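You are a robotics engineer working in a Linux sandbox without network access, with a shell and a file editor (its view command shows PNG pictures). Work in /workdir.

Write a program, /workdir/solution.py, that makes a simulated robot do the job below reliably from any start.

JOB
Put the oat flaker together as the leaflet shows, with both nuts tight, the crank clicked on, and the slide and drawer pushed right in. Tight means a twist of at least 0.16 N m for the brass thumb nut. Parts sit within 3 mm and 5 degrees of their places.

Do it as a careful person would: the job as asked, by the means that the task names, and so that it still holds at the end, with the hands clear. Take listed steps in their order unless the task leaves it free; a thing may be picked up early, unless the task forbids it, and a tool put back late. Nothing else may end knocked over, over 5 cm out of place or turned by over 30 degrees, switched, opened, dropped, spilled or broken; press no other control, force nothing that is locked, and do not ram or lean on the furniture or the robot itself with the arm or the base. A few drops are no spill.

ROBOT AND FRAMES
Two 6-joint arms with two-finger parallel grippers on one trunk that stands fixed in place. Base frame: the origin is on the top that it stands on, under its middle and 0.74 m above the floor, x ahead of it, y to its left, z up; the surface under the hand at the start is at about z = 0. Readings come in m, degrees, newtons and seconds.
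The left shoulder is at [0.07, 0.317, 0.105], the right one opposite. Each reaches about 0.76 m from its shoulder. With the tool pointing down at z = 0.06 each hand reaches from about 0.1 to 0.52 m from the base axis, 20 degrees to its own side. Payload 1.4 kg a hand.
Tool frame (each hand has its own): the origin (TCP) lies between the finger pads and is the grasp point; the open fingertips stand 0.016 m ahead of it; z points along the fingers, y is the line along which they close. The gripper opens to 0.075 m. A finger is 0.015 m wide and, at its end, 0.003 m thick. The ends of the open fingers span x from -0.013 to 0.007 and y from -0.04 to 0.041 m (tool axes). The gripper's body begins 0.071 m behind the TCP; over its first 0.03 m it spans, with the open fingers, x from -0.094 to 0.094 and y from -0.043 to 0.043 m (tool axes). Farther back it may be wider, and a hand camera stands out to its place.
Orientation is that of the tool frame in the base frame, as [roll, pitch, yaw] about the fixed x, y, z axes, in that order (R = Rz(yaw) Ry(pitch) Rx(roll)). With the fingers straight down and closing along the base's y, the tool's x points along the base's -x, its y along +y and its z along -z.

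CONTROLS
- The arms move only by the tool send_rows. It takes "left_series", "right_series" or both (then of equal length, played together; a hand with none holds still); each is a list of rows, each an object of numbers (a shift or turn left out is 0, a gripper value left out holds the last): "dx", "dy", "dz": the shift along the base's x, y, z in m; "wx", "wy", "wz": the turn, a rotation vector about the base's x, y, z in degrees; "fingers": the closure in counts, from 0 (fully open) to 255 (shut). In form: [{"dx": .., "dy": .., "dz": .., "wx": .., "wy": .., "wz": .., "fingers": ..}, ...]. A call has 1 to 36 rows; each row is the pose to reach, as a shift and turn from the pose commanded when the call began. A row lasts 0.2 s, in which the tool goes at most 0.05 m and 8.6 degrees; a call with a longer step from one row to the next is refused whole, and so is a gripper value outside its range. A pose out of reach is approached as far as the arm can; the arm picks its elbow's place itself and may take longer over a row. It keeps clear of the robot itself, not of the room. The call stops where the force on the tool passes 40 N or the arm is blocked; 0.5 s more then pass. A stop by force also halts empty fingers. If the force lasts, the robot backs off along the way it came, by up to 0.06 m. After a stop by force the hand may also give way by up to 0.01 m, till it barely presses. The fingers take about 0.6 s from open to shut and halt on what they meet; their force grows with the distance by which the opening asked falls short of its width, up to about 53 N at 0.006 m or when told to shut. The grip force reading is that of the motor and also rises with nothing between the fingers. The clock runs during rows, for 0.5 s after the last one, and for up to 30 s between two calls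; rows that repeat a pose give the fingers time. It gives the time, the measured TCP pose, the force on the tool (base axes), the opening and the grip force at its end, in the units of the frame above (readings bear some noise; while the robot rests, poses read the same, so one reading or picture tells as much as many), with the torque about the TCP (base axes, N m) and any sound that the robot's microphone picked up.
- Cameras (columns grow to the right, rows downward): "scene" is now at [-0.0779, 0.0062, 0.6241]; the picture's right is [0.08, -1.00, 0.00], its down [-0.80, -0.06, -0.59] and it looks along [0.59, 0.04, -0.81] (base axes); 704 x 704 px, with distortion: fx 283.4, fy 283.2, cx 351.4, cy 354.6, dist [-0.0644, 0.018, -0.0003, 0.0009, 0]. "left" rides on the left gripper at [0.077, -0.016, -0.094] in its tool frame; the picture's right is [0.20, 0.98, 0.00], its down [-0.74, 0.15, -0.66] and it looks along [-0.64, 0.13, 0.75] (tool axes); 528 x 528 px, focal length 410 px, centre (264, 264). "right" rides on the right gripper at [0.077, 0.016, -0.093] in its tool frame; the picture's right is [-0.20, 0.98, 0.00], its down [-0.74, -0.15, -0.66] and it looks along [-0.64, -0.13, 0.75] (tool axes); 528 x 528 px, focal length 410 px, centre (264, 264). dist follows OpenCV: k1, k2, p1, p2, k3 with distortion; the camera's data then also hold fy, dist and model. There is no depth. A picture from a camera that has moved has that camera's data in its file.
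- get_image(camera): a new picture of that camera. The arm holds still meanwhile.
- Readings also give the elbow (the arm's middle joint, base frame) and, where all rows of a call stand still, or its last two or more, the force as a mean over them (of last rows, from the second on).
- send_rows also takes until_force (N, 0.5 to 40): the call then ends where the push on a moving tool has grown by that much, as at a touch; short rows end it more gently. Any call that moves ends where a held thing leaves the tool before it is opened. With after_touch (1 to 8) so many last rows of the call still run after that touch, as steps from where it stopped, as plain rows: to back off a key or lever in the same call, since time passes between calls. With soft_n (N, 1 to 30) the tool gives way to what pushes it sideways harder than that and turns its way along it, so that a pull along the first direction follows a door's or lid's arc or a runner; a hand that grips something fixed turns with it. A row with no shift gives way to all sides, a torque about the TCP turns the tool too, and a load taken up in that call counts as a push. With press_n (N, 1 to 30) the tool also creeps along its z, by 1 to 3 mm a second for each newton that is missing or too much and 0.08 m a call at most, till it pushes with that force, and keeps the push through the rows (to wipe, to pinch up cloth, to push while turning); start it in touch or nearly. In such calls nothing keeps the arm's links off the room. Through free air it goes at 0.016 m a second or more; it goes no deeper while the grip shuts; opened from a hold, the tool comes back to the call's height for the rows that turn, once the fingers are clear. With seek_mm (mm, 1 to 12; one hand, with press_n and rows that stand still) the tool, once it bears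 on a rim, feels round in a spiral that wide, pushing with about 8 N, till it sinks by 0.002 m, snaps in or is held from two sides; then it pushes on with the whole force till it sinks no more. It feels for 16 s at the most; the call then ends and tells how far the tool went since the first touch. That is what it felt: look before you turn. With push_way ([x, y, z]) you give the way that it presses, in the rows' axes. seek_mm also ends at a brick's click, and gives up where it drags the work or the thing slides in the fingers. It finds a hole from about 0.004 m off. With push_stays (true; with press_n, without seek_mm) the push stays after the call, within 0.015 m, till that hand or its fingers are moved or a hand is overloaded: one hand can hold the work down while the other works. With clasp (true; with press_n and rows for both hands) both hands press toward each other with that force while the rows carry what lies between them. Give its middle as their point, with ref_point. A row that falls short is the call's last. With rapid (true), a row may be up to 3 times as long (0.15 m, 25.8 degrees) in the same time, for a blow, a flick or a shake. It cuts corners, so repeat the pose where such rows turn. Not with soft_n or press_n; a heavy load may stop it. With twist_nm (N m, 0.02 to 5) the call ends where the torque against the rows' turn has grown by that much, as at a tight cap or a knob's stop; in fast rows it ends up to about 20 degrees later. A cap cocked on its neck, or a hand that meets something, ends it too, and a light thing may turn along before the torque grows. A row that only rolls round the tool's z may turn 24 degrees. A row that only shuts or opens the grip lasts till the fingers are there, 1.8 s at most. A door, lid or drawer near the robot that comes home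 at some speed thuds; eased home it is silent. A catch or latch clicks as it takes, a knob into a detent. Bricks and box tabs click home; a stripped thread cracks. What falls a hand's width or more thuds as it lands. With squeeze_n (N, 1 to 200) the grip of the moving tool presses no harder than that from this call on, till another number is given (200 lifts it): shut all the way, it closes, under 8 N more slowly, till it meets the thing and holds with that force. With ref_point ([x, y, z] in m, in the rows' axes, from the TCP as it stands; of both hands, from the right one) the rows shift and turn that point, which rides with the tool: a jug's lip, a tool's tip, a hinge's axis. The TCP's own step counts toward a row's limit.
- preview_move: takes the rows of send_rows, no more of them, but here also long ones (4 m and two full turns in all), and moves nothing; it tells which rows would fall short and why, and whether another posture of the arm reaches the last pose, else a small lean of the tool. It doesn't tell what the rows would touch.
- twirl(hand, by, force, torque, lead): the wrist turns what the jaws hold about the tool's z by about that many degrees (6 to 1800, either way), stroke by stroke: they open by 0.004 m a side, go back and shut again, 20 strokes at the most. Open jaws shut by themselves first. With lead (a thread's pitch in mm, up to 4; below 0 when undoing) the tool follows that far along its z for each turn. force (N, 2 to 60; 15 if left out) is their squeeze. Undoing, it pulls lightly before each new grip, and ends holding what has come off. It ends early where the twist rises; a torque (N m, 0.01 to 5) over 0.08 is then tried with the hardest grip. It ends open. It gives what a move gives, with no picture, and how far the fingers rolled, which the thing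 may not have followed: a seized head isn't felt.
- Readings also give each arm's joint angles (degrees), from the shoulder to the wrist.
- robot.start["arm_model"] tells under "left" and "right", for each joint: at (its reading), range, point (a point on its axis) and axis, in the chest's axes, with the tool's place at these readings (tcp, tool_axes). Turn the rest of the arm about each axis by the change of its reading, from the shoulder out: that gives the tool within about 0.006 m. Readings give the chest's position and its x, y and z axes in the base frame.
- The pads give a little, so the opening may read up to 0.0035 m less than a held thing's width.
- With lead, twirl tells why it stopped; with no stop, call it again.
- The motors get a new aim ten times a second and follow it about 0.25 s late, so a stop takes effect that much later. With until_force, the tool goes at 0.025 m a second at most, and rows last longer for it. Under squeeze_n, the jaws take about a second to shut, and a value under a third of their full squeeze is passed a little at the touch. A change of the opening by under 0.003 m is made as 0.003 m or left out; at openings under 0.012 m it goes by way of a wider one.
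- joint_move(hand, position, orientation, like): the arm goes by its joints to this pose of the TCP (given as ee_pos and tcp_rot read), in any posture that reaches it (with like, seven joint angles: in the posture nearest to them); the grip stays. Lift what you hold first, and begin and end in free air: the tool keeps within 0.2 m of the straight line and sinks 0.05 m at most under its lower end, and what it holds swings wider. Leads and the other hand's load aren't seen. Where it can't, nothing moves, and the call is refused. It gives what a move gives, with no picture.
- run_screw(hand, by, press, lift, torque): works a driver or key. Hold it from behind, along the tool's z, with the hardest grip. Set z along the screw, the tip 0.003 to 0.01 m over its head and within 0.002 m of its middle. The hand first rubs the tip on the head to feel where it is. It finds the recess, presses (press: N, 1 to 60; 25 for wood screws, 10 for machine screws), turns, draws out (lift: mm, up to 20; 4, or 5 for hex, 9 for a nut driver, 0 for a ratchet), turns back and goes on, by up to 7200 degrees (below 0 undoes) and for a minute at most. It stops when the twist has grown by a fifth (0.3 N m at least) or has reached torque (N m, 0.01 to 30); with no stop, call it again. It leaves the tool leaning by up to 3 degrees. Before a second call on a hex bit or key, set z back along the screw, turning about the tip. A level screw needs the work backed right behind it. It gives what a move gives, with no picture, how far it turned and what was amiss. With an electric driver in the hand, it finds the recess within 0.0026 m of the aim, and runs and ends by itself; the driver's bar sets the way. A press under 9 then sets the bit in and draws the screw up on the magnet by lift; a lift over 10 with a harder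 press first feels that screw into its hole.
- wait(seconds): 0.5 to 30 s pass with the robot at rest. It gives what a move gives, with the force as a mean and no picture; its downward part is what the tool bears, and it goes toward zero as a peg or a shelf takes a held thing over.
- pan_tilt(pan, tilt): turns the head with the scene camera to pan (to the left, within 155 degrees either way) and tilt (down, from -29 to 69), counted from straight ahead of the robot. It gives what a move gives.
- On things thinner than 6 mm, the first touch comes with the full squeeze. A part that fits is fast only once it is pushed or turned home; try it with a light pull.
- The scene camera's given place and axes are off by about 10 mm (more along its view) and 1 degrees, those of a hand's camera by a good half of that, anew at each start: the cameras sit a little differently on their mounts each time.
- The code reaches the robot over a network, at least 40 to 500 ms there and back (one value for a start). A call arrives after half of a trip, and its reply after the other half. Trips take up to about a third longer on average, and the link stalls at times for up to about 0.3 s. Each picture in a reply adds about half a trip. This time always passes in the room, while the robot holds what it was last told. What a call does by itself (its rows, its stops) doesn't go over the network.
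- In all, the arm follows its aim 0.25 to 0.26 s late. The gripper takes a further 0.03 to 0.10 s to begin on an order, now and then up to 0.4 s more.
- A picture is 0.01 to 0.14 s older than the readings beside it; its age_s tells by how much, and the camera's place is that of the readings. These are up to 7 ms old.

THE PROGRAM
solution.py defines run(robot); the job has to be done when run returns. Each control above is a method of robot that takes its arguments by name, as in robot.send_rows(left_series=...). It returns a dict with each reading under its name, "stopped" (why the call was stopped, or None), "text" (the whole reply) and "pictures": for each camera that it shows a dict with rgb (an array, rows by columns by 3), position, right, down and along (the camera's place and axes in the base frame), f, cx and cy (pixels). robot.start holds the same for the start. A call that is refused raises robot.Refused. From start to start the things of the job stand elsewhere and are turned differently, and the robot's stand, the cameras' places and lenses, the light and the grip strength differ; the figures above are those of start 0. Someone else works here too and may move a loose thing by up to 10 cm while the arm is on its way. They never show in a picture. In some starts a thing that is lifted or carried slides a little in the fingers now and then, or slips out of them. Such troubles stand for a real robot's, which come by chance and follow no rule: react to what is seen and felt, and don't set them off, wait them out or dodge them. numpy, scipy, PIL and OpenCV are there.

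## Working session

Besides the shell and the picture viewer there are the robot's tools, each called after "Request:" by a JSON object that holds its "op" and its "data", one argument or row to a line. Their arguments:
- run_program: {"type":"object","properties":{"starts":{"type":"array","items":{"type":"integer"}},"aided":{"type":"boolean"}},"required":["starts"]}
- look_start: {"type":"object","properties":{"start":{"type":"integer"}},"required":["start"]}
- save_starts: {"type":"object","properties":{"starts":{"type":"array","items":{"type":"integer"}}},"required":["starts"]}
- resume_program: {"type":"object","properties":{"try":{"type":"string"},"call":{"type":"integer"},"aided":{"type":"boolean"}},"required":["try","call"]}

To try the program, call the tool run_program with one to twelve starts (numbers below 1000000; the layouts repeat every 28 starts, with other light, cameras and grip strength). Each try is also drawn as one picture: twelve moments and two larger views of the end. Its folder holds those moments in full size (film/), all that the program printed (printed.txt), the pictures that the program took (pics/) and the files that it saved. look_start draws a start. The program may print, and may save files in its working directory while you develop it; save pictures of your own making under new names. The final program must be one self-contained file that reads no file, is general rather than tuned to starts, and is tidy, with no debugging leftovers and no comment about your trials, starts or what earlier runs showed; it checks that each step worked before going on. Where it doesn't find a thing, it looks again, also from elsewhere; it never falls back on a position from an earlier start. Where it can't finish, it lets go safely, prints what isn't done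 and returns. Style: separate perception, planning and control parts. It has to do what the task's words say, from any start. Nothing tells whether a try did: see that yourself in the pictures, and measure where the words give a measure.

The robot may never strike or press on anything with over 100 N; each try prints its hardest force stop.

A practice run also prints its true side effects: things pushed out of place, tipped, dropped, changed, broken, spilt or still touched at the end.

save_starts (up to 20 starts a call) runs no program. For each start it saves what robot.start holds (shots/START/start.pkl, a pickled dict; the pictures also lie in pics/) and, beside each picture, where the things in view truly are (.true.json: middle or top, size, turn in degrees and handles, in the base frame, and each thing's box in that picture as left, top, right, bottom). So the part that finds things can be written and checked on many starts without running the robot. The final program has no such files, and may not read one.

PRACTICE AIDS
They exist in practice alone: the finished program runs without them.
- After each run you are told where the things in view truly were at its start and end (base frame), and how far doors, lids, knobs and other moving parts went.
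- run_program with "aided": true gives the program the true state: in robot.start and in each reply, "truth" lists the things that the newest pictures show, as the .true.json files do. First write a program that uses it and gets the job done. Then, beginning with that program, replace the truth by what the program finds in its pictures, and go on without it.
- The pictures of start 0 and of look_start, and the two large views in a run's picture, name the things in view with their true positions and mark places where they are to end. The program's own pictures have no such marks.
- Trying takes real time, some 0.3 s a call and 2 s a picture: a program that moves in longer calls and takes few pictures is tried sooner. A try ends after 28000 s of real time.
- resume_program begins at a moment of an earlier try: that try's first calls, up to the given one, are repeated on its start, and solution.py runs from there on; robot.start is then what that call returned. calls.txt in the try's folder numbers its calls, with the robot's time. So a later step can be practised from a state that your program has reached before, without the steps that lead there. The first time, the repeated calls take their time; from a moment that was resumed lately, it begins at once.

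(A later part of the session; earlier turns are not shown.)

```bash
cd /workdir; cat src/k_handling.py src/l_fastening.py src/m_job.py
```

```text
# =====================================================================================
# Control: picking up, putting down and putting in
# =====================================================================================


class Handling(Looking):
    """What the two arms can do with one part at a time."""

    def approach(self, thing, plan):
        """Plans till a hand may hover over a thing for the first of the moves; gives those moves, or None."""
        for _ in range(15):
            moves = plan()
            if moves is None:
                break
            arm, grasp, stop = moves[0][:3]
            log("moves", thing.kind.name, thing.middle * 1e3, [(m.arm.side, m.grasp, (m.target.place @ thing.kind.grasps[m.grasp])[:3, 2], m.target.place[:2, 3] * 1e3) for m in moves])  #D
            tool = thing.pose @ thing.kind.grasps[grasp]
            try:
                self.travel(arm, pose(stop.way) @ tool, thing.kind.widths[grasp] + 2 * stop.gap, [tool])
            except Barred:
                continue
            return moves
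        return None

    def pick(self, thing, move):
        """Takes up the thing on the table that a hand hovers over."""
        found = find_again(self.world, self.cameras.of_hand(move.arm), thing)
        show(found, "before grasp")  #D
        if found.support[thing] < 0.4:
            raise Trouble("the %s is no longer where it lay" % thing.kind.name)
        found.accept()
        self.take(thing, move, move.source.way)

    def retake(self, thing, seat):
        """Takes a part out of its seat again."""
        moves = self.approach(thing, lambda: plan_retaking(self.world, thing, seat))
        if moves is None:
            raise Trouble("no hand can get at the %s" % thing.kind.name)
        self.steady(moves[0].arm, seat.base, thing)
        self.take(thing, moves[0], (seat.out(thing.pose) - seat.out(seat.route[0])) * seat.inward)

    def take(self, thing, move, away):
        arm, kind = move.arm, thing.kind
        grasp, width = kind.grasps[move.grasp], kind.widths[move.grasp]
        if arm.settle(thing.pose @ grasp) or norm(difference(arm.pose, thing.pose @ grasp)[:3]) > 0.006:
            arm.line(pose(move.source.way) @ thing.pose @ grasp)
            raise Trouble("the hand cannot get at the %s" % kind.name)
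        arm.fingers(0, squeeze_n=50)
        miss = difference(np.eye(4), inverse(arm.pose) @ thing.pose @ grasp)
        log("closed", arm.opening * 1e3, width * 1e3, miss * U, arm.force)  #D
        if not -0.004 < arm.opening - width < 0.003:
            self.withdraw(arm, move.source)
            raise Trouble("the fingers missed the %s" % kind.name)
        thing.holder, thing.grasp, thing.width, arm.snapped = arm, move.grasp, arm.opening, False
        thing.grip = thing.grasped = displaced(np.eye(4), miss * [1, 0, 1, 0, 1, 0]) @ inverse(grasp)
        arm.weight, arm.centre = WEIGHTS[kind.name], apply(thing.grip, thing.shape.middle)
        self.lead(thing, between(thing.pose, pose(away) @ thing.pose, 0.012))
        self.sight(thing)

    def withdraw(self, arm, stop):
        arm.weight = 0.0
        arm.fingers(arm.opening + 2 * stop.gap + 0.001)
        arm.line(pose(stop.way) @ arm.goal)

    def let_go(self, thing, stop):
        arm, thing.place, thing.holder = thing.holder, thing.pose, None
        self.withdraw(arm, stop)

    def carry(self, thing, stop):
        """Takes a held thing to where the route to a stop begins."""
        tools = [place @ inverse(thing.grip) for place in (*stop.route, stop.place)]
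        self.travel(thing.holder, tools[0], beyond=tools[1:])

    def put_down(self, thing, stop):
        arm = thing.holder
        self.carry(thing, stop)
        arm.line(lifted(stop.place, -0.002) @ inverse(thing.grip), step=0.01)
        self.let_go(thing, stop)
        thing.place = stop.place
        thing.tumbled = all(stop.place[2, :3] @ lying[2, :3] < 0.99 for lying in thing.kind.lying)

    def fetch(self, thing, seats):
        """Takes a loose thing in a grasp that suits one of the seats; gives that seat."""
        for _ in range(7):
            self.locate(thing)
            moves = self.approach(thing, lambda: plan_moves(self.world, thing, seats))
            if moves is None:
                if not any(self.remove(other, thing.middle) for other in blockers(self.world, thing, seats)):
                    self.shove(thing)
                continue
            self.pick(thing, moves[0])
            if moves[0].target in seats:
                return moves[0].target
            self.put_down(thing, moves[0].target)
        raise Trouble("the %s does not come to lie as needed" % thing.kind.name)

    def remove(self, thing, point):
        """Moves a loose thing well away from a point; tells whether that could be done."""
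        self.locate(thing)
        moves = self.approach(thing, lambda: plan_removal(self.world, thing, point))
        if moves:
            self.pick(thing, moves[0])
            self.put_down(thing, moves[0].target)
        return bool(moves)

    def shove(self, thing):
        """Pushes a thing that no hand can take along the table, with shut fingertips."""
        for start, stroke in shoves(self.world, thing):
            for arm, tool in pushing_poses(self.world, thing, start, stroke, 0.035 * Z, 125):
                try:
                    self.travel(arm, lifted(tool, 0.035), 0.0, [tool, pose(stroke) @ tool])
                except Barred:
                    continue
                log("shove", thing.kind.name, thing.middle * 1e3, stroke * 1e3, arm.side, tool[:3, 2])  #D
                self.steady(arm, thing)
                stopped = arm.settle(tool) or arm.line(pose(stroke) @ tool, 0.006)
                arm.line(pose(0.035 * Z - 0.008 * unit(stroke)) @ arm.goal)
                thing.place, thing.tumbled = pose(stroke - 0.01 * unit(stroke)) @ thing.place, True
                return self.must(stopped)
        raise Trouble("no hand can take the %s" % thing.kind.name)

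    def lead(self, thing, places, seat=None, pushes=0.0):
        """Leads a held thing through poses, pushing it into the seat with so many newtons."""
        arm, tools = thing.holder, [place @ inverse(thing.grip) for place in places]
        if seat is None:
            return self.must(arm.through(tools))
        arm.count_from_here()
        point = apply(thing.grip @ inverse(seat.home), seat.edge)
        return self.must(arm.through(tools, forces=np.outer(pushes, seat.inward), point=point))

    def enter(self, thing, seat):
        """Gets a held part started in its seat, trying round about where it stays on the rim."""
        arm, random = thing.holder, np.random.default_rng(0)
        self.carry(thing, seat)
        for attempt in range(12):
            if attempt == (0 if seat.view else 2):
                self.watch(thing, seat)
            if attempt == 0:
                self.sight(thing, seat.base)
            aside = pose(np.cross(seat.inward, random.normal(0, min(attempt, 8) * 0.0002, 3)))
            places = [aside @ seat.at(row) for row in seat.entry]
            arm.settle(places[0] @ inverse(thing.grip))
            self.sight(thing, seat.base)
            log("hover", difference(places[0], thing.pose) * U)  #D
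            log("sag", arm.joints - arm.aim, arm.bracing(arm.aim, -Z, arm.centre))  #D
            self.lead(thing, places[1:] + places[-1:], seat, seat.push * np.clip(np.arange(len(places)) + 3.5 - len(places), 0, 1))
            short = seat.out(thing.pose) - seat.out(places[-1])
            log("entered", attempt, "short %.1f" % (short * 1e3), difference(places[-1], thing.pose) * U, arm.force)  #D
            if short < 0.4 * (seat.depth - seat.out(places[-1])):
                return
            clear = [pose(-0.006 * seat.inward) @ place for place in (thing.pose, places[0])]
            self.lead(thing, clear[:1] + between(*clear, 0.003, 4))
        raise Trouble("the %s does not go in" % thing.kind.name)

    def sink(self, thing, seat):
        """Takes a part that has entered its seat as far as the hand goes along, rocking it where it sticks."""
        goal = seat.out(seat.place)
        self.lead(thing, between(seat.out_by(seat.out(thing.pose)), seat.out_by(goal - 0.002), 0.005))
        for rocking in (1.5, 3, 3, 4, 4, 4):
            log("sunk", rocking, "short %.1f" % ((seat.out(thing.pose) - goal) * 1e3), difference(seat.place, thing.pose) * U, thing.holder.force)  #D
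            if seat.out(thing.pose) < 1.2 * goal + 0.0012:
                break
            deeper = seat.out_by(max(goal - 0.002, seat.out(thing.pose) - 0.008))
            self.lead(thing, [displaced(deeper, np.r_[0, 0, 0, sign * rocking * axis]) for axis in seat.axes.T for sign in BOTH]
                      + between(deeper, seat.out_by(max(goal - 0.002, seat.out(deeper) - 0.005)), 0.005))
        self.lead(thing, [seat.out_by(seat.out(thing.pose))])

    def draw_out(self, thing, seat):
        """Takes a held part back to where it is clear of its seat."""
        length = seat.out(seat.route[0]) - seat.out(thing.pose)
        if length > 0 and norm(thing.middle - apply(seat.home, thing.shape.middle)) < seat.depth + 0.03:
            self.lead(thing, between(thing.pose, pose(-length * seat.inward) @ thing.pose, 0.008))

    def still_held(self):
        """After a failed step, strikes off what has slipped out of a hand; gives what has not, or None."""
        self.watcher = None
        for thing in filter(None, map(self.world.load, self.arms)):
            if not thing.dropped:
                return thing
            thing.holder.weight, thing.place, thing.holder = 0.0, thing.pose, None
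            self.world.lose(thing)
        return None

    def find_lost(self):
        while self.world.lost:
            thing = self.world.lost.pop()
            self.search(thing.kind, thing.middle)

    def set_aside(self, thing):
        """Puts a held thing down on the table."""
        for stop in stops_in_reach(self.world, thing, table_halts(self.world, thing, thing.kind.lying))[:8]:
            try:
                return self.put_down(thing, stop)
            except Barred:
                continue
        raise Trouble("there is no room to put the %s down" % thing.kind.name)

    def next_loose(self, name):
        """The loose part of a kind that lies nearest to the frame."""
        stand = KINDS.get(STOOD.get(name))
        if stand and not self.world.named(STANDS[stand.name][0][0]) and (self.world.named(stand.name) or self.search(stand)):
            self.locate(self.world.named(stand.name)[0], 0.08, 60)
            self.world.unpack(self.world.named(stand.name)[0])
        if not self.world.loose(name) and not self.search(KINDS[name]):
            raise Trouble("no %s is to be found" % name)
        return min(self.world.loose(name), key=lambda thing: norm(thing.middle - self.world.frame.middle))
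# =====================================================================================
# Control: screwing and pushing home
# =====================================================================================


class Fastening(Handling):
    """What makes a part fast once it has been put in."""

    TIGHT = 0.36

    def start_thread(self, nut, seat):
        """Sets a held nut on its stud.  The thread has caught when a light pull leaves the nut there."""
        arm, random = nut.holder, np.random.default_rng(0)
        for attempt in range(10):
            aside = pose(np.cross(Z, random.normal(0, min(attempt, 5) * 0.0002, 3)))
            self.carry(nut, seat)
            self.sight(nut, seat.base)
            places = [aside @ seat.at(row) for row in seat.entry]
            arm.settle(places[0] @ inverse(nut.grip))
            self.sight(nut, seat.base)
            log("hover", difference(places[0], nut.pose) * U)  #D
            self.lead(nut, places[1:] + places[-1:] + places[-2::-1])
            log("pulled", attempt, difference(seat.place, nut.pose) * U, arm.force)  #D
            if seat.out(nut.pose) < seat.depth:
                return self.lead(nut, [seat.place])
        raise Trouble("the nut does not catch on its thread")

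    def screw_down(self, nut, seat):
        """Turns a nut down stroke by stroke, with a grip that slips before it could harm the thread."""
        arm, tools = turning_strokes(self.world, nut)
        if tools is None or len(tools) < 5:
            raise Trouble("no hand can turn the nut")
        log("strokes", arm.side, len(tools), tools[0][2, 2])  #D
        advance = THREAD_PITCH * MM * abs(wrap(yaw_of(tools[-1]) - yaw_of(tools[0]))) / 360
        self.travel(arm, lifted(nut.place @ tools[len(tools) // 2], 0.02), 0.034)
        self.steady(arm, self.world.frame)
        poses = list(nut.place @ tools)
        back = poses[len(poses) // 2:0:-1]
        strokes = (seat.out(nut.place) + 0.0015) / advance
        for stroke in range(int(1.1 * strokes) + 8):
            rows = [lifted(T, 0.004) for T in back] + [lifted(poses[0], 0.001), poses[0], poses[0]]
            self.must(arm.through(rows, opening=0.033, squeeze_n=200))
            self.must(arm.through(poses[:2], opening=0, squeeze_n=34))
            log("stroke", "%.2f" % arm.twist, arm.opening * 1e3, difference(poses[1], arm.pose) * U)  #D
            if not 0.02 < arm.opening < 0.026:
                raise Trouble("the fingers missed the nut")
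            if arm.twist < 0.11 and stroke < 1.1 * strokes:
                self.must(arm.through(poses[2:]))
                nut.place = lifted(nut.place, -min(advance, seat.out(nut.place)))
                poses = list(nut.place @ tools)
                back = poses[:0:-1]
            elif self.tighten(arm, poses[1:]):
                nut.place = seat.home
                return self.withdraw(arm, seat)
            else:
                back = poses[min(5, len(poses) - 1):0:-1]
        self.withdraw(arm, seat)
        raise Trouble("the nut does not get tight")

    def tighten(self, arm, poses):
        """Turns on in small steps with a hard grip; tells whether the nut took the full twist."""
        arm.fingers(0, squeeze_n=200)
        for T in [T for a, b in zip(poses[:4], poses[1:]) for T in between(a, b, 1, 2.1)]:
            self.must(arm.through([T]))
            log("tighten", "%.2f" % arm.twist, arm.torque[2])  #D
            if arm.twist > self.TIGHT:
                self.must(arm.through([arm.pose]))
                return True
        return False

    def click_on(self, crank, seat):
        """Pushes a held crank along its axle, harder and harder, till it snaps on."""
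        arm, places = crank.holder, [seat.out_by(-0.001)] * 6
        arm.fingers(0, squeeze_n=200)
        try:
            for force in range(4, 56, 4):
                self.lead(crank, places, seat, np.linspace(force - 4, force, 7)[1:])
                log("push", force, difference(seat.home, crank.pose) * U, crank.holder.force)  #D
                if arm.snapped or seat.out(crank.pose) > 0.005 or norm(arm.force) > 33:
                    break
            self.lead(crank, places, seat, np.linspace(force, 0, 7)[1:])
        except Trouble:
            if not arm.snapped:
                raise

    def push(self, thing, seat, point, stroke, forces, most=60):
        """Pushes a point of a thing with shut fingertips: by the stroke, then with each force; tells if it snapped."""
        for arm, tool in pushing_poses(self.world, thing, point, stroke, -0.02 * unit(stroke), most):
            try:
                self.travel(arm, pose(-0.02 * unit(stroke)) @ tool, 0.0, [tool, pose(stroke) @ tool])
            except Trouble:
                continue
            self.steady(arm, seat.base, thing)
            arm.snapped = False
            arm.settle(tool)
            for force in forces:
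                poses = between(arm.goal, pose(stroke) @ tool, 0.004) + [pose(stroke) @ tool] * 2
                stopped = arm.through(poses, forces=force * unit(stroke), point=PUSH_POINT)
                log("pushed", force, stopped, difference(pose(stroke) @ tool, arm.pose) * U, arm.force)  #D
                if arm.snapped or stopped:
                    break
            arm.through([arm.goal] * 2, forces=np.outer([force / 2 * (not stopped), 0], unit(stroke)), point=PUSH_POINT)
            arm.line(pose(stroke - 0.025 * unit(stroke)) @ tool)
            return arm.snapped
        raise Trouble("no hand can push the %s" % thing.kind.name)

    def press_on(self, crank, seat):
        """Pushes the hub of a crank that hangs on its axle till it snaps, or is seen to be right on."""
        hub = apply(crank.place, [0, -0.0197, 0])
        snapped = self.push(crank, seat, hub, 0.002 * seat.inward, (8, 14, 20, 26, 32, 36), 35)
        if not self.inspect(crank, seat) or not snapped and seat.out(crank.place) > 0.001:
            raise Trouble("the crank does not click on")

    def push_home(self, thing, seat, handle):
        """Pushes a part that runs in a guide right in, by a point of it given in millimetres."""
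        for force in (3, 4, 7, 12):
            stroke = seat.inward * (seat.out(thing.place) + 0.0015)
            self.push(thing, seat, apply(thing.place, np.array(handle) * MM), stroke, [force])
            thing.place = seat.home
            if self.inspect(thing, seat) and seat.out(thing.place) < 0.0012:
                return
        raise Trouble("the %s does not go right in" % thing.kind.name)
# =====================================================================================
# The job
# =====================================================================================


class Step:
    """One part to put in, and how far that has got."""

    def __init__(self, title, name, seats, *details):
        self.title, self.name, self.make_seats, self.details = title, name, seats, details
        self.part = self.seat = None
        self.snapped = self.done = False

    def seats(self, world):
        on_hopper = self.name in ("slide", "lid")
        return self.make_seats(world.named("hopper")[0] if on_hopper else world.frame, *self.details)


def leaflet():
    ends, sides = ((1, "back"), (-1, "front")), ((1, "left"), (-1, "right"))
    steps = [Step("%s %s bush" % (a, b), "bush", bush_seats, end, side) for end, a in ends for side, b in sides]
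    steps += [Step(name, name, roller_seats, end, name) for end, name in ((1, "short roller"), (-1, "long roller"))]
    steps += [Step(word + " guard", "guard", guard_seats, end) for end, word in ends]
    steps += [Step(word + " " + name, name, seats, side) for name, seats in (("clamp", clamp_seats), ("nut", nut_seats))
              for side, word in sides]
    return steps + [Step(name, name, seats) for name, seats in (
        ("crank", crank_seats), ("hopper", hopper_seats), ("slide", slide_seats), ("drawer", drawer_seats), ("lid", lid_seats))]


class Job(Fastening):
    """Goes through the leaflet."""

    ATTEMPTS = 10
    HANDLES = {"slide": (-15.5, 0, 8), "drawer": (-30.1, 0, 29.8)}

    def __init__(self, robot):
        super().__init__(robot)
        self.steps = leaflet()

    def run(self):
        try:
            self.survey()
            for step in self.steps:
                self.persist(step)
        except Trouble as trouble:
            print("Gave up: %s." % trouble)
            print("Not done: %s." % ", ".join(step.title for step in self.steps if not step.done))
            log("GAVE UP", traceback.format_exc())  #D
        else:
            print("The flaker is put together.")
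        self.stand_clear()
        log("END")  #D

    def persist(self, step):
        for attempt in range(self.ATTEMPTS):
            if attempt % 4 == 0:
                self.left.refused, self.right.refused = [], []
            try:
                return self.carry_out(step, attempt)
            except Trouble as trouble:
                log("TROUBLE", step.title, trouble)  #D
                if attempt == self.ATTEMPTS - 1:
                    raise

    def carry_out(self, step, attempt):
        """Takes a step on from wherever earlier attempts have left it."""
        seats, held = step.seats(self.world), self.still_held()
        usable = held and held.kind.name == step.name and stops_in_reach(self.world, held, seats)
        if held and (not usable or attempt % 3 == 0 and step.name != "guard"):
            held = self.set_aside(held)
        self.find_lost()
        if held:
            self.put_in(step, held, usable[attempt % len(usable)])
        elif step.part not in self.world.things:
            thing = self.next_loose(step.name)
            self.clear_way(thing, seats)
            self.put_in(step, thing, self.fetch(thing, seats))
        elif not self.inspect(step.part, step.seat, out=step.seat.play):
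            self.retake(step.part, step.seat)
            self.put_in(step, step.part, step.seat)
        self.make_fast(step)
        self.watcher, step.done = None, True

    def clear_way(self, thing, seats):
        """Moves the loose parts aside that lie where this one is to go."""
        places = [place for seat in seats for place in (seat.home, seat.route[0])]
        for other in in_the_way(self.world, thing.shape, places, thing):
            if not self.remove(other, places[1][:3, 3]):
                self.shove(other)

    def put_in(self, step, thing, seat):
        """Puts a held part into its seat, lets go and sees that it sits there."""
        arm, step.part, thing.fitted = thing.holder, None, False
        try:
            if step.name == "nut":
                self.start_thread(thing, seat)
            else:
                self.enter(thing, seat)
                self.sink(thing, seat)
            if step.name == "crank":
                self.click_on(thing, seat)
        except Trouble:
            if not thing.dropped:
                self.draw_out(thing, seat)
                raise
            if seat.out(thing.pose) > seat.depth + 0.005:
                raise
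        self.let_go(thing, seat)
        step.part, step.seat, step.snapped, thing.fitted = thing, seat, arm.snapped, True
        if not self.inspect(thing, seat, list(filter(None, (arm, self.watcher))), seat.play):
            raise Trouble("the %s sits badly" % step.name)
        self.watcher = None

    def make_fast(self, step):
        thing, seat = step.part, step.seat
        if step.name == "nut":
            thing.place = seat.out_by(seat.out(thing.place))
            self.screw_down(thing, seat)
        elif step.name == "crank" and not step.snapped:
            self.press_on(thing, seat)
        elif step.name in self.HANDLES:
            self.push_home(thing, seat, self.HANDLES[step.name])
        if step.name != "hopper":
            thing.place = seat.resting(thing.place)

    def stand_clear(self):
        """Leaves both hands empty and folded away."""
        def empty_hands():
            held = self.still_held()
            if held:
                self.set_aside(held)

        for action in (empty_hands, lambda: self.park(self.left), lambda: self.park(self.right)):
            try:
                action()
            except Trouble as trouble:
                print("Could not stand clear: %s." % trouble)


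def run(robot):
    Job(robot).run()
```

```bash
cd /workdir; cat src/h_planning.py
```

```text
# =====================================================================================
# Planning: room around the arms, paths, places to look from, grasps
# =====================================================================================

LINK_SPHERES = np.array([  # link; how far along it and out from it; radius
    (0, 60, 0, 40), (0, 130, 0, 40), (0, 200, 0, 42), (1, 0, 0, 56), (1, 22, 38, 54), (1, 55, 48, 52), (1, 95, 38, 44),
    (1, 135, 28, 44), (1, 175, 18, 44), (1, 215, 9, 46), (2, 0, 0, 48), (2, 35, 40, 40), (2, 74, 0, 40), (2, 74, 40, 40),
    (2, 74, 68, 38)])
LINK_RADII = LINK_SPHERES[:, 3] * MM


def link_points(links):
    """The centres of the spheres that cover an arm, for rows of its shoulder, elbow, pitch joint and wrist."""
    along = np.diff(links, axis=1)
    along /= np.linalg.norm(along, axis=2, keepdims=True)
    across = np.cross(along[:, :1], along[:, 1:2])
    out = np.cross(along, across / np.maximum(np.linalg.norm(across, axis=2, keepdims=True), 1e-9))
    k = LINK_SPHERES[:, 0]
    return links[:, k] + MM * (LINK_SPHERES[:, 1:2] * along[:, k] + LINK_SPHERES[:, 2:3] * out[:, k])


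def placed_points(poses, spheres):
    return np.einsum("nij,sj->nsi", poses[:, :3, :3], spheres[:, :3]) + poses[:, None, :3, 3]


class Space:
    """The room that one arm has: the table, all things but the skipped ones, and the other arm.

    The robot itself keeps its hands well away from its own body; the guarded spheres of the hand and the
    posts are a rough stand-in for that, and the caution is added to them.
    """

    FAR = 0.06
    GUARDED = np.array([(-20, 0, -50, 127), (94, 0, -74, 76), (-65, 0, -117, 134)]) * MM

    def __init__(self, world, arm, skip=(), alone=False, caution=0.0):
        self.arm, self.kin, self.caution = arm, arm.kin, caution
        self.bodies = [(thing.shape, inverse(thing.pose), thing.middle) for thing in world.things
                       if thing.holder is not arm and thing not in skip]
        other = world.other(arm)
        T, links = other.kin.chain(other.joints)
        feet = [(*a.kin.mount[:2, 3], z, 0.06) for a in world.arms for z in (0.02, 0.09)]
        spheres = other.spheres()
        self.balls = np.array(feet) if alone else np.vstack([
            feet, np.c_[link_points(links)[0], LINK_RADII], np.c_[placed_points(T, spheres)[0], spheres[:, 3]][spheres[:, 3] > 0.003]])
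        self.posts = [(a.kin.mount[:3, 3], 0.088 * Z, 0.0) for a in world.arms]
        self.posts += [(-0.095 * X, 0.7 * Z, -0.005), (0 * X, 0.072 * Z, -0.024)]
        if not alone:
            self.posts.append((links[0, 0], links[0, 1] - links[0, 0], -0.015))

    def guard_gap(self, poses):
        points, gaps = placed_points(poses, self.GUARDED), []
        for foot, span, radius in self.posts:
            nearest = foot + np.clip((points - foot) @ span / (span @ span), 0, 1)[..., None] * span
            gaps.append(np.linalg.norm(points - nearest, axis=2) - self.GUARDED[:, 3] - radius)
        return np.min(gaps, axis=(0, 2)) - self.caution

    def distance(self, points, radii):
        """The least gap for each row of spheres."""
        flat, radii = points.reshape(-1, 3), np.tile(radii, len(points))
        gap = np.minimum(flat[:, 2] - radii, self.FAR)
        tree = cKDTree(flat, balanced_tree=False, compact_nodes=False)
        for shape, back, middle in self.bodies:
            near = np.array(tree.query_ball_point(middle, shape.radius + 2 * self.FAR), int)
            local = apply(back, flat[near])
            beyond = np.maximum(np.maximum(shape.low - local, local - shape.high), 0)
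            close = np.sqrt((beyond * beyond).sum(1)) - radii[near] < gap[near]
            near = near[close]
            gap[near] = np.minimum(gap[near], shape.distance(local[close]) - radii[near])
        low, high = flat.min(0) - 2 * self.FAR, flat.max(0) + 2 * self.FAR
        for ball in self.balls[((self.balls[:, :3] > low - 0.06) & (self.balls[:, :3] < high + 0.06)).all(1)]:
            away = flat - ball[:3]
            gap = np.minimum(gap, np.sqrt((away * away).sum(1)) - radii - ball[3])
        return gap.reshape(len(points), -1).min(1)

    def room(self, joints, spheres):
        """The least gap that the arm, with these spheres for its hand, has at each row of joints."""
        T, links = self.kin.chain(joints)
        hand, arm = placed_points(T, spheres), link_points(links)
        gap = self.distance(np.concatenate([hand, arm[:, 2:]], 1), np.r_[spheres[:, 3], LINK_RADII[2:]])
        for k in range(4):
            gap = np.minimum(gap, (np.linalg.norm(hand - arm[:, k, None], axis=2) - spheres[:, 3]).min(1) - LINK_RADII[k])
        return np.minimum(gap, np.interp(self.guard_gap(T), [-0.1, -0.04, 0, 0.025, 0.07], [-0.01, 0.0005, 0.002, 0.01, self.FAR]))


class PathPlanner:
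    """Finds joint paths for one arm, whose hand and load are given as spheres in the tool frame."""

    def __init__(self, space, spheres):
        self.space, self.kin, self.spheres = space, space.kin, spheres
        self.random = np.random.default_rng(0)

    def room(self, joints):
        return self.space.room(joints, self.spheres)

    @staticmethod
    def _line(a, b):
        return a + (b - a) * np.linspace(0, 1, int(np.abs((b - a) * [1, 1, 1, 0.7, 0.6, 0.4]).max() / 1.5) + 2)[:, None]

    def path(self, start, goal, margin):
        """Joint rows from start to goal that keep the margin, save where they leave and arrive."""
        ends = np.array([start, goal])
        end_room = self.room(ends) - 0.003
        end_tips = self.kin.chain(ends)[0][:, :3, 3]

        def free(a, b):
            rows = self._line(a, b)
            away = np.linalg.norm(self.kin.chain(rows)[0][:, None, :3, 3] - end_tips, axis=2)
            needed = np.minimum(margin, (end_room + 0.2 * away).min(1))
            return all((self.room(rows[part]) >= needed[part]).all() for part in (slice(1, None, 5), slice(None)))

        if free(start, goal):
            return self._line(start, goal)
        route = self._shortest([start, goal] + self._via_points(start, goal, margin), free)
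        return None if route is None else np.vstack([self._line(a, b) for a, b in zip(route, route[1:])])

    def _via_points(self, start, goal, margin):
        found = []
        for q in (start, goal):
            T = self.kin.tool_pose(q)
            backed = [T @ shift(z=-d) for d in (0.04, 0.08)] + [lifted(T, d) for d in (0.03, 0.06, 0.1)]
            joints, slack = self.kin.solve(backed + [shift(x=-d) @ T for d in (0.03, 0.06)])
            found += list(joints[slack > 0])
        for part in np.linspace(0, 1, 5):
            q = start + part * (goal - start)
            found += [q - [0, up, bend, 0, 0, 0] for up, bend in ((8, 8), (15, 5), (5, 20), (20, 25), (35, 10), (25, -15))]
            found += list(q + self.random.normal([0, -12, -12, 0, 0, 0], [15, 15, 15, 15, 10, 10], (5, 6)))
        found = np.clip(found, self.kin.low + 2, self.kin.high - 2)
        found[:, 2] = np.maximum(found[:, 2], 32)
        return list(found[self.room(found) > margin / 2])

    @staticmethod
    def _shortest(nodes, free):
        """Cheapest route from node 0 to node 1; edges are only tested when a route needs them."""
        nodes = np.array(nodes)
        cost = np.linalg.norm((nodes[:, None] - nodes) * [1, 1, 1, 0.6, 0.6, 0.4], axis=2) + 5
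        tested = set()
        for _ in range(300):
            total, before = dijkstra(cost, indices=0, return_predecessors=True)
            if not np.isfinite(total[1]):
                return None
            route = [1]
            while route[-1] != 0:
                route.append(before[route[-1]])
            for edge in zip(route, route[1:]):
                if edge not in tested and not free(nodes[edge[0]], nodes[edge[1]]):
                    cost[edge] = cost[edge[::-1]] = 0
                    break
                tested.update((edge, edge[::-1]))
            else:
                return nodes[route[::-1]]
        return None


VIEW_TURNS = np.array([turn(Z, yaw) @ turn(Y, -pitch) @ turn(X, lean) @ FINGERS_DOWN for yaw in range(-180, 180, 15)
                       for pitch in range(-30, 61, 10) for lean in range(-45, 46, 15)])


def viewpoints(world, arm, target, distance, elevation, azimuth=None, room=0.02, skip=(), limit=3):
    """Tool poses from which the hand's camera sees the target, the best first.

    The camera should look down by the elevation and, if one is given, toward the azimuth.
    """
    ranges = distance * np.array([1.0, 1.15, 1.35])
    poses = np.repeat(VIEW_TURNS, len(ranges), axis=0)
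    ranges = np.tile(ranges, len(VIEW_TURNS))
    sight = poses[:, :3, :3] @ arm.camera[:3, :3] @ unit([0, -0.17, 1])
    eyes = target - sight * ranges[:, None]
    poses[:, :3, 3] = eyes - poses[:, :3, :3] @ arm.camera[:3, 3]
    q, slack = arm.kin.solve(poses)
    cost = np.abs(np.degrees(np.arcsin(-sight[:, 2])) - elevation) + 60 * (ranges / distance - 1)
    cost += 0.04 * np.abs(q - arm.joints).sum(1) + 0.1 * np.abs(q[:, 4] - 90)
    if azimuth is not None:
        cost += 0.7 * np.abs(wrap(np.degrees(np.arctan2(sight[:, 1], sight[:, 0])) - azimuth))
    order = np.flatnonzero(slack > 3)
    order = order[np.argsort(cost[order])]
    space, spheres, found = Space(world, arm), arm.spheres(), []
    hiding = Space(world, arm, skip, alone=True)
    for batch in np.array_split(order, max(1, len(order) // 25)):
        if len(batch) == 0 or len(found) >= limit:
            break
        batch = batch[space.room(q[batch], spheres) > room]
        for i in batch:
            line = eyes[i] + np.linspace(0, 0.88, 25)[:, None] * (target - eyes[i])
            if len(found) < limit and hiding.distance(line[None], np.zeros(len(line)))[0] > 0.004:
                found.append(poses[i])
    return found


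def paced(kin, joints, room):
    """Thins a dense joint path out to rows of one time step each, shorter where there is little room."""
    poses = kin.chain(joints)[0]
    moves = np.diff(poses[:, :3, 3], axis=0)
    turned = Rotation.from_matrix(poses[1:, :3, :3] @ poses[:-1, :3, :3].transpose(0, 2, 1)).magnitude()
    lengths = np.maximum(np.linalg.norm(moves, axis=1), 0.33 * turned)
    time = np.r_[0, np.cumsum(lengths / np.clip(0.012 + 0.9 * np.minimum(room[1:], room[:-1]), 0.012, 0.044) + 1e-9)]
    ticks = np.linspace(0, time[-1], int(time[-1]) + 2)[1:]
    return np.stack([np.interp(ticks, time, column) for column in joints.T], 1)


class Stop:
    """A pose of a thing where it is taken or left.

    way is the shift that takes the open hand clear of there, and gap is how far each finger opens.
    The route lists poses that the thing passes through in the hand, the farthest first, and the mouth
    is a point that the hand's camera should see from the first of them.
    """

    def __init__(self, place, way, gap, route=None, mouth=None):
        self.place, self.way, self.gap, self.mouth = place, np.asarray(way, float), gap, mouth
        self.route = route or [pose(way) @ place]

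    def admits(self, tools):
        return np.ones(len(tools), bool)


Move = collections.namedtuple("Move", "arm grasp source target")


def table_stop(thing, place):
    height = np.ptp(apply(place, thing.shape.corners)[:, 2])
    return Stop(place, Z * (0.012 + min(height, 0.022)), 0.006)


class Grasping:
    """Rates the grasps of one thing, for one arm."""

    def __init__(self, world, arm, thing):
        self.arm, self.kind = arm, thing.kind
        self.space = Space(world, arm, [thing], alone=True)
        self.known = {}

    def costs(self, stop):
        """What each grasp costs at a stop, as far as is known; infinite where it cannot be done."""
        if stop not in self.known:
            tools = stop.place @ self.kind.grasps
            q, slack = self.arm.kin.solve(tools)
            camera = tools[:, 2] @ self.arm.nominal_camera[:, 3]
            guard = self.space.guard_gap(tools)
            able = (slack > 2.5) & (camera > 0.022) & (guard > -0.04) & stop.admits(tools)
            for T in self.arm.refused:
                able &= (np.abs(tools - T)[:, :3] * [4, 4, 4, 22]).max(axis=(1, 2)) > 1
            for place in stop.route + [pose(stop.way) @ stop.place]:
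                slack[able] = np.minimum(slack[able], self.arm.kin.solve(place @ self.kind.grasps[able])[1])
                able &= slack > 2.5
            lean = np.degrees(np.arccos(np.clip(-tools[:, 2, 2], -1, 1)))
            cost = self.kind.costs / 2 + 0.3 * np.maximum(10 - slack, 0) + 0.02 * np.abs(q[:, 4] - 90) + 0.03 * lean
            cost += 20 * max(0.0, norm((stop.place - self.arm.kin.mount)[:2, 3]) - 0.42) + 200 * np.maximum(-guard, 0)
            if stop.mouth is not None:
                cameras = stop.route[0] @ self.kind.grasps @ self.arm.nominal_camera
                sight = stop.mouth - cameras[:, :3, 3]
                cost += 6 * ((sight * cameras[:, :3, 2]).sum(1) < 0.8 * np.linalg.norm(sight, axis=1))
            self.known[stop] = np.where(able, cost, np.inf), set()
        return self.known[stop][0]

    def check(self, stop, grasp):
        """Adds the cost for want of room to one grasp; tells whether that was still to do."""
        costs, checked = self.known[stop]
        if grasp in checked:
            return False
        checked.add(grasp)
        tool = stop.place @ self.kind.grasps[grasp]
        joints = self.arm.kin.solve([pose(stop.way * part) @ tool for part in (0, 0.3, 0.6, 1)])[0]
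        room = self.space.room(joints, self.arm.spheres(self.kind.widths[grasp] + 2 * stop.gap)).min()
        if room > 0 and len(stop.route) > 1:
            joints = self.arm.kin.solve(np.array(stop.route) @ self.kind.grasps[grasp])[0]
            room = min(room, self.space.room(joints, self.arm.spheres(self.kind.widths[grasp])).min())
        costs[grasp] += np.inf if room < 0.0005 else 1500 * max(0.003 - room, 0) + 150 * max(0.01 - room, 0)
        return True

    def able(self, stop, grasps=None):
        """Whether any of the grasps can be done at a stop."""
        costs = self.costs(stop)
        for grasp in np.argsort(costs) if grasps is None else grasps:
            if np.isfinite(costs[grasp]):
                self.check(stop, grasp)
                if np.isfinite(costs[grasp]):
                    return True
        return False


def cheapest_moves(graspings, source, targets, halts=(), limit=np.inf, direct=True):
    """The cheapest chain of moves from the source to a target, by way of halts on the table; or None."""
    if not targets or not any(grasping.able(source) for grasping in graspings):
        return None
    stops = [source, *halts, *targets]
    first_target, size = 1 + len(halts), len(graspings[0].kind.grasps)

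    def row(k):
        return np.concatenate([grasping.costs(stops[k]) for grasping in graspings])

    costs = np.array([row(k) for k in range(len(stops))])
    links = np.array([(costs + costs[k]).min(1) for k in range(len(stops))]) + 10
    for _ in range(1200):
        links[first_target:] = np.inf
        links[0, first_target:] += 0 if direct else np.inf
        total, before = dijkstra(links, indices=0, return_predecessors=True)
        chain = [first_target + int(np.argmin(total[first_target:]))]
        if not total[chain[0]] < limit:
            return None
        while chain[0] != 0:
            chain.insert(0, before[chain[0]])
        moves, changed = [], set()
        for a, b in zip(chain, chain[1:]):
            which, grasp = divmod(int(np.argmin(costs[a] + costs[b])), size)
            moves.append(Move(graspings[which].arm, grasp, stops[a], stops[b]))
            changed.update(k for k in (a, b) if graspings[which].check(stops[k], grasp))
        if not changed:
            return moves
        for k in changed:
            costs[k] = row(k)
            links[k] = links[:, k] = (costs + costs[k]).min(1) + 10
    return None


def free_spots(world, thing, count, shunned):
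    """Points on the table, within easy reach and apart from each other and the shunned ones, where a thing has room."""
    spots = np.array([(x, y, 0.0) for x in np.arange(0.14, 0.47, 0.02) for y in np.arange(-0.5, 0.51, 0.02)])
    for point in shunned:
        spots = spots[np.linalg.norm((spots - point)[:, :2], axis=1) > 0.15 + thing.shape.radius]
    others = [other for other in world.things if other is not thing]
    others += [obstacle(world.frame.place, (-100, 70), (-155, -80), (0, 130))]
    room = np.min([np.min([other.shape.distance(apply(inverse(other.pose), spots + [0, 0, z])) for other in others], 0)
                   for z in (0.005, 0.05, 0.1)], axis=0) - thing.shape.radius
    reach = np.array([np.linalg.norm(spots - arm.kin.mount[:3, 3], axis=1) for arm in world.arms])
    merit = np.minimum(room, 0.08) - 0.5 * np.abs(reach.min(0) - 0.3) + 0.03 * (reach.max(0) < 0.42)
    merit[(room < 0.012) | (reach.min(0) < 0.2)] = -np.inf
    chosen = []
    while len(chosen) < count and np.isfinite(merit.max()):
        chosen.append(spots[np.argmax(merit)])
        merit[np.linalg.norm(spots - chosen[-1], axis=1) < 0.1] = -np.inf
    return chosen


def table_halts(world, thing, poses, shunned=()):
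    """Stops on the table for a thing that is to lie in one of these ways."""
    return [table_stop(thing, thing.kind.at(spot, yaw, lying)) for spot in free_spots(world, thing, 6, shunned)
            for lying in poses for yaw in thing.kind.yaws(lying, 22.5)]


def toppling_poses(thing):
    """Poses, short of a quarter turn from a tumbled thing's, from which it falls into one that is nearer to upright."""
    kind, up = thing.kind, thing.place[2, :3]
    poses = {tuple(T[2, :3].round()): T for T in (lying @ alike for lying in kind.lying for alike in kind.alike)}
    return [on_table(kind.shape, T @ turn(np.cross(up, T[2, :3]), 20)) for T in poses.values()
            if abs(up @ T[2, :3]) < 0.5 and (T[2, :3] - up) @ kind.lying[0][2, :3] > 0.5]


def plan_moves(world, thing, targets):
    """Moves that bring a loose thing to a target, setting it down on the way if need be, or else begin to right it."""
    graspings = [Grasping(world, arm, thing) for arm in world.arms]
    source, toppling = table_stop(thing, thing.place), toppling_poses(thing)
    return (cheapest_moves(graspings, source, targets, limit=26)
            or cheapest_moves(graspings, source, targets, table_halts(world, thing, thing.kind.halting))
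            or cheapest_moves(graspings, source, table_halts(world, thing, toppling)))


def plan_removal(world, thing, point):
    """The move that sets a loose thing down well away from a point, as a list; or None."""
    graspings = [Grasping(world, arm, thing) for arm in world.arms]
    halts = table_halts(world, thing, thing.kind.lying[:1], shunned=[point])
    return cheapest_moves(graspings, table_stop(thing, thing.place), halts)


def blockers(world, thing, targets):
    """The loose parts, lightest first, but for any one of which a thing could be taken to a target."""
    near = [other for other in world.movable() if 0 < norm(other.middle - thing.middle) < other.shape.radius + 0.15]
    for other in sorted(near, key=lambda each: WEIGHTS[each.kind.name]):
        world.things.remove(other)
        moves = plan_moves(world, thing, targets)
        world.things.append(other)
        if moves:
            yield other


def shoves(world, thing):
    """Pushes along the table that leave a thing easier to grasp, the best first: where they begin, and their strokes."""
    graspings = [Grasping(world, arm, thing) for arm in world.arms]
    points = np.maximum(apply(thing.place, thing.shape.spheres[:, :3]), [-1, -1, 0.004])
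    spots, rated = np.array(free_spots(world, thing, 6, ())), []
    for way in (T[:3, 0] for T in turns(Z, 22.5)):
        start = thing.middle * [1, 1, 0] + 0.008 * Z + way * (((points - thing.middle) @ way).min() - 0.012)
        for length in (0.015, 0.03, 0.05, 0.08):
            if graspings[0].space.distance(points[None] + length * way, np.zeros(len(points)))[0] < 0.001:
                break
            stops = [table_stop(thing, spun(thing, yaw, length * way)) for yaw in (-30, 0, 30)]
            ease = sum(any(grasping.able(stop) for grasping in graspings) for stop in stops)
            remote = np.linalg.norm(spots - thing.middle - length * way, axis=1).min(initial=1)
            rated.append((ease - 5 * remote, start, (length + 0.01) * way))
    return [row[1:] for row in sorted(rated, key=lambda row: -row[0])]


def plan_retaking(world, thing, seat):
    """Moves that take a part which sits badly and put it into its seat anew; or None."""
    graspings = [Grasping(world, arm, thing) for arm in world.arms]
    return cheapest_moves(graspings, Stop(thing.place, seat.way, seat.gap), [seat])


def stops_in_reach(world, thing, stops):
    """The stops that a held thing can be taken to as it is held, the best first."""
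    grasping = Grasping(world, thing.holder, thing)
    return sorted((stop for stop in stops if grasping.able(stop, [thing.grasp])),
                  key=lambda stop: grasping.costs(stop)[thing.grasp])


def turning_strokes(world, nut, step=8):
    """The arm, and its tool poses in the nut's frame, for the longest clockwise stroke round a nut."""
    best = (-np.inf, None, None)
    for arm in world.arms:
        space = Space(world, arm, [nut], alone=True)
        outward = np.degrees(np.arctan2(*(nut.middle - arm.kin.mount[:3, 3])[1::-1])) - yaw_of(nut.place)
        for lean in (10, 15, 20, 25, 30, 35):
            grasp = shift(z=0.008) @ turn(Y, -lean) @ FINGERS_DOWN @ shift(z=-FINGERTIP)
            tools = np.array([turn(Z, outward - angle) @ grasp for angle in np.arange(-7, 8) * step])
            joints, slack = arm.kin.solve(nut.place @ tools)
            able = (slack > 4) & (space.room(joints, arm.spheres(0.034)) > 0.002)
            runs, count = ndimage.label(able)
            if count:
                tools = tools[runs == np.argmax(np.bincount(runs[able]))]
                best = max(best, (len(tools) * step - lean, arm, tools), key=lambda row: row[0])
    return best[1:]


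def in_the_way(world, zone, places, but):
    """The loose parts that a shape would come close to in any of some poses."""
    points = placed_points(np.array(places), zone.spheres).reshape(-1, 3)
    return [thing for thing in world.movable()
            if thing is not but and thing.shape.distance(apply(inverse(thing.pose), points)).min() < 0.008]


PUSH_POINT = np.array([0.001, 0, FINGERTIP])
PUSH_TURNS = np.array([turn(Z, yaw) @ turn(Y, -pitch) @ FINGERS_DOWN @ turn(Z, roll) for yaw in range(-180, 180, 15)
                       for pitch in range(5, 91, 10) for roll in range(-180, 180, 30)])


def pushing_poses(world, thing, point, stroke, way, most):
    """Arms with their tool poses from which shut fingertips can push a point of a thing by the stroke; the best first.

    The hand comes from as far off as the way says, and slants against the stroke by so much at the most.
    """
    slant = np.degrees(np.arccos(np.clip(PUSH_TURNS[:, :3, 2] @ unit(stroke), -1, 1)))
    tools, slant = pose(point) @ PUSH_TURNS[slant <= most] @ pose(-PUSH_POINT), slant[slant <= most]
    found = []
    for arm in world.arms:
        spheres, able, cost = arm.spheres(0), np.arange(len(tools)), slant.copy()
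        around, pushed = Space(world, arm, [thing], alone=True), spheres[spheres[:, 2] < 0.005]
        for step in (0 * stroke, stroke, stroke / 2, way):
            joints, slack = arm.kin.solve(pose(step) @ tools[able])
            able, joints = able[slack > 5], joints[slack > 5]
            if len(able):
                room = around.room(joints, spheres)
                own = placed_points(inverse(thing.pose) @ tools[able], pushed)
                own = (thing.shape.distance(own.reshape(-1, 3)).reshape(len(able), -1) - pushed[:, 3]).min(1)
                cost[able] += 800 * np.maximum(0.012 - room, 0) + 0.5 * np.maximum(12 - slack[slack > 5], 0)
                able = able[(room > 0.003) & (own > 0.002)]
        found += [(cost[k], arm, tools[k]) for k in able]
    return [row[1:] for row in sorted(found, key=lambda row: row[0])[:3]]
```

```bash
cd /workdir; cat dev/harness.py dev/full.py dev/lg.sh dev/ed.py dev/off.py dev/ov.py
```

```text
"""development only: loads src, logs, checkpoints, overlays"""
import os
os.environ['OMP_NUM_THREADS']=os.environ['OPENBLAS_NUM_THREADS']='1'
import glob, pickle, time, sys, json, traceback, io
for _f in sorted(glob.glob('/workdir/src/*.py')): exec(compile(open(_f).read(),_f,'exec'))
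cv2.setNumThreads(1)
np.set_printoptions(precision=2,suppress=True,linewidth=170)
_log=open('log.txt','a',buffering=1); T0=time.time(); U=np.array([1e3,1e3,1e3,1,1,1])
class Spy:
    def __init__(s,robot,n=0): s._r=robot; s.start=robot.start; s.n=n; s.Refused=robot.Refused; s.t=0; s.last_truth=[]; s.keep(robot.start)
    def keep(s,r):
        s.t=r.get('t',s.t)
        if r.get('truth'): s.last_truth=r['truth']
    def __getattr__(s,name):
        f=getattr(s._r,name)
        def g(**k):
            r=f(**k); s.n+=1; s.keep(r); s.last=r
            extra={a:b for a,b in k.items() if 'series' not in a and a!='camera'}
            if name=='preview_move': return r
            if r.get('stopped') or 'out of reach' in r.get('text','') or 'sound' in r.get('text','').lower() or VERBOSE and extra: log('  call',name,extra,'stopped:',r.get('stopped'),'|',' / '.join(l for l in r['text'].split('\n') if not l.startswith(('left_','right_','chest','head','t:','truth','left joints','right joints')))[:500])
            odd={a:b for a,b in r.items() if not a.startswith(('left_','right_','chest','head pan','truth','left joints','right joints')) and a not in ('t','text','pictures','stopped','taken','stops so far') and not a.startswith('stopped in') and 'out of reach' not in a}
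            if odd and name!='preview_move': log('  ODD',name,str(odd)[:300])
            return r
        return g
SPY=None; VERBOSE=False
def log(*a):
    print('[%d %.0fs r%.0f c%.0f]'%(SPY.n,SPY.t,time.time()-T0,time.process_time()) if SPY else '',*a,file=_log)
def overlay(items,size=None,gamma=0.75):
    pic=items[0][0]; pts=[pic.project(apply(T,sh.points[visible_edges(pic,sh,T,o)])) for _,sh,T,o in items]
    k=1.5; box=np.array([0,0,pic.size])
    if size and len(pts[0]):
        lo,hi=pts[0].min(0),pts[0].max(0); w=max((hi-lo).max()*1.5+30,160); box=np.array([*((lo+hi)/2-w/2),w]); k=size/w
    n=size or int(box[2]*k); M=np.array([[k,0,-box[0]*k],[0,k,-box[1]*k]])
    im=(255*(np.clip(cv2.warpAffine(pic.rgb,M,(n,n),flags=cv2.INTER_CUBIC),0,255)/255)**gamma).astype(np.uint8)
    for P,c in zip(pts,[(0,255,0),(0,255,255),(255,255,0),(255,0,255)]*9):
        for p in (P-box[:2])*k: cv2.circle(im,(int(p[0]*8),int(p[1]*8)),6,c,-1,cv2.LINE_AA,3)
    return im[::-1,::-1].copy() if pic.size==528 else im
def show(adj,name,size=None):
    items=adj.fit.items
    for i,pic in enumerate(dict.fromkeys(it[0] for it in items)):
        cv2.imwrite('o%04d_%s%s.jpg'%(SPY.n,name.replace(' ','_'),'_b'*i),overlay([it for it in items if it[0] is pic],size)[...,::-1])
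    log('  fit',name,' '.join('%s %.2f/%d'%(t.kind.name,adj.support[t],adj.count[t]) for t in adj.things),'x',(adj.fit.x.reshape(-1,6)*U).round(1).tolist())
class _P(pickle.Pickler):
    def persistent_id(s,o):
        if isinstance(o,Spy): return ('robot',)
        if isinstance(o,Kind) and KINDS.get(o.name) is o: return ('kind',o.name)
        if isinstance(o,Shape):
            for k in KINDS.values():
                if k.shape is o: return ('shape',k.name)
        if isinstance(o,type(log)) and globals().get(o.__name__) is o: return ('class',o.__name__)
        if isinstance(o,type) and globals().get(o.__name__) is o and o.__module__ not in sys.builtin_module_names and o.__name__ in OWN: return ('class',o.__name__)
class _U(pickle.Unpickler):
    def persistent_load(s,p): return {'robot':lambda:SPY,'kind':lambda:KINDS[p[1]],'shape':lambda:KINDS[p[1]].shape,'class':lambda:globals()[p[1]]}[p[0]]()
import re
OWN={'DevJob'}|{m for _f in glob.glob('/workdir/src/*.py') for m in re.findall(r'^class (\w+)',open(_f).read(),re.M)}
def checkpoint(job,name=''):
    with open('ck%04d.pkl'%SPY.n,'wb') as f: _P(f).dump(job)
    log('CHECKPOINT',name)
def restore(path,cls=None):
    SPY.n=int(path[-8:-4]); job=_U(open(path,'rb')).load()
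    if cls: job.__class__=cls
    for a in job.arms: a.__dict__.setdefault('refused',[]); a.__dict__.setdefault('trend',a.heading.copy())
    return job
def keep(pic,name):
    if pic is not None: cv2.imwrite('o%04d_%s.jpg'%(SPY.n,name),(255*(pic.rgb[::-1,::-1,::-1]/255)**.7).astype(np.uint8),[1,97])
def start_number(): return int(re.findall(r'start(\d+)',os.getcwd())[0])
def spy(robot):
    global SPY; SPY=Spy(robot); return SPY
NAMES={'bronze bush':'bush','long roller':'long roller','short roller':'short roller','clear guard':'guard','bearing clamp':'clamp','oat hopper':'hopper','feed slide':'slide','hopper lid':'lid','flake drawer':'drawer','brass thumb nut':'nut','flaker crank':'crank'}
def truth_in_frame(job,name):
    F=inverse(job.world.frame.place)
    return [((apply(F,t['centre'])*1e3).round(1).tolist(),round(t['yaw']),t['tilt']) for t in getattr(SPY,'last_truth',[]) if NAMES.get(t['name'])==name]
class DevJob(Job):
    until=None
    def survey(s):
        if s.world.frame is None:
            Job.survey(s); log('frame',s.world.frame.place[:2,3]*1e3,yaw_of(s.world.frame.place)); checkpoint(s,'calibrated')
    def persist(s,step):
        if step.done: return
        if step.title==s.until: raise SystemError('stop')
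        Job.persist(s,step); checkpoint(s,step.title)
def go(s):
    try: s.run()
    except Exception: log(traceback.format_exc())
exec(open('/workdir/dev/harness.py').read())
def run(robot):
    go(DevJob(spy(robot)))
    import resource; log('mem',resource.getrusage(resource.RUSAGE_SELF).ru_maxrss//1024)
#!/bin/bash
# lg.sh run-glob [regex] [width] [from-call] [to-call]: compact log
g=$1; [[ $g == *start* ]] || g="$g*"
for d in /workdir/runs/$g/; do echo "== $(basename $d)"; sed -E -e 's/ x \[\[.*//' -e 's/ r[0-9]+ c[0-9]+\]/]/' -e 's/array\(//g' -e 's/\]\)/]/g' -e 's/ +/ /g' -e 's/([0-9]\.[0-9])[0-9]{3,}/\1/g' $d/log.txt | grep -v ' sag ' | awk -v a=${4:-0} -v b=${5:-99999} '{ if ($0 ~ /^\[[0-9]+ /) n=substr($1,2)+0; if (n>=a && n<=b) print }' | grep -E "${2:-.}" | cut -c1-${3:-170}; done
def sub(f,a,b):
    f='/workdir/src/'+[x for x in __import__('os').listdir('/workdir/src') if x.startswith(f)][0]
    s=open(f).read(); assert s.count(a)==1,(f,a,s.count(a)); open(f,'w').write(s.replace(a,b))
def span(f,a,b,new):
    """replace from a up to (not including) b; b=None: to the end"""
    f='/workdir/src/'+[x for x in __import__('os').listdir('/workdir/src') if x.startswith(f)][0]
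    s=open(f).read(); assert s.count(a)==1,(f,a,s.count(a)); i=s.index(a); j=len(s) if b is None else s.index(b,i+1); open(f,'w').write(s[:i]+new+s[j:])
"""exec this for offline work with checkpoints: s=load('037_start24',111)"""
import os; os.chdir('/tmp')
exec(open('/workdir/dev/harness.py').read())
class _R:
    Refused=KeyError
    def __init__(s,n): s.start=pickle.load(open(f'/workdir/shots/{n%28}/start.pkl','rb'))
def load(run,n):
    spy(_R(int(run.split('start')[1]))); return restore(f'/workdir/runs/{run}/ck{n:04d}.pkl')
def listing(s):
    for t in s.world.things:
        if t.kind.name!='obstacle': print(t.kind.name,(t.middle*1e3).round(),round(yaw_of(t.place)),'F'*t.fitted,end='; ')
    print()
"""ov.py run cols size pattern... : sheet of overlays"""
import sys,glob,cv2,numpy as np,os
run=sys.argv[1]; D=sorted(glob.glob('/workdir/runs/*/'))[-1] if run=='-' else sorted(glob.glob(f'/workdir/runs/{run}/') or glob.glob(f'/workdir/runs/{run}*/'))[0]
cols,size=int(sys.argv[2]),int(sys.argv[3]); ims=[]
for p in sys.argv[4:]:
    p,*box=p.split(':')
    for f in sorted(glob.glob(D+p+'*jpg')+glob.glob(D+p+'*.png')):
        im=cv2.imread(f)
        if f.endswith(('left.png','right.png')): im=im[::-1,::-1]
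        if box: x,y,w=[int(float(v)*im.shape[0]) for v in box[0].split(',')]; im=im[y:y+w,x:x+w]
        im=cv2.resize(im,(size,size),interpolation=cv2.INTER_AREA if size<im.shape[0] else cv2.INTER_CUBIC); cv2.putText(im,os.path.basename(f)[:-4],(4,16),0,.5,(0,255,255),1); ims.append(im)
ims=ims[:24]
while len(ims)%cols: ims.append(np.zeros_like(ims[0]))
cv2.imwrite('/workdir/view/a.png',np.vstack([np.hstack(ims[i:i+cols]) for i in range(0,len(ims),cols)]))
```

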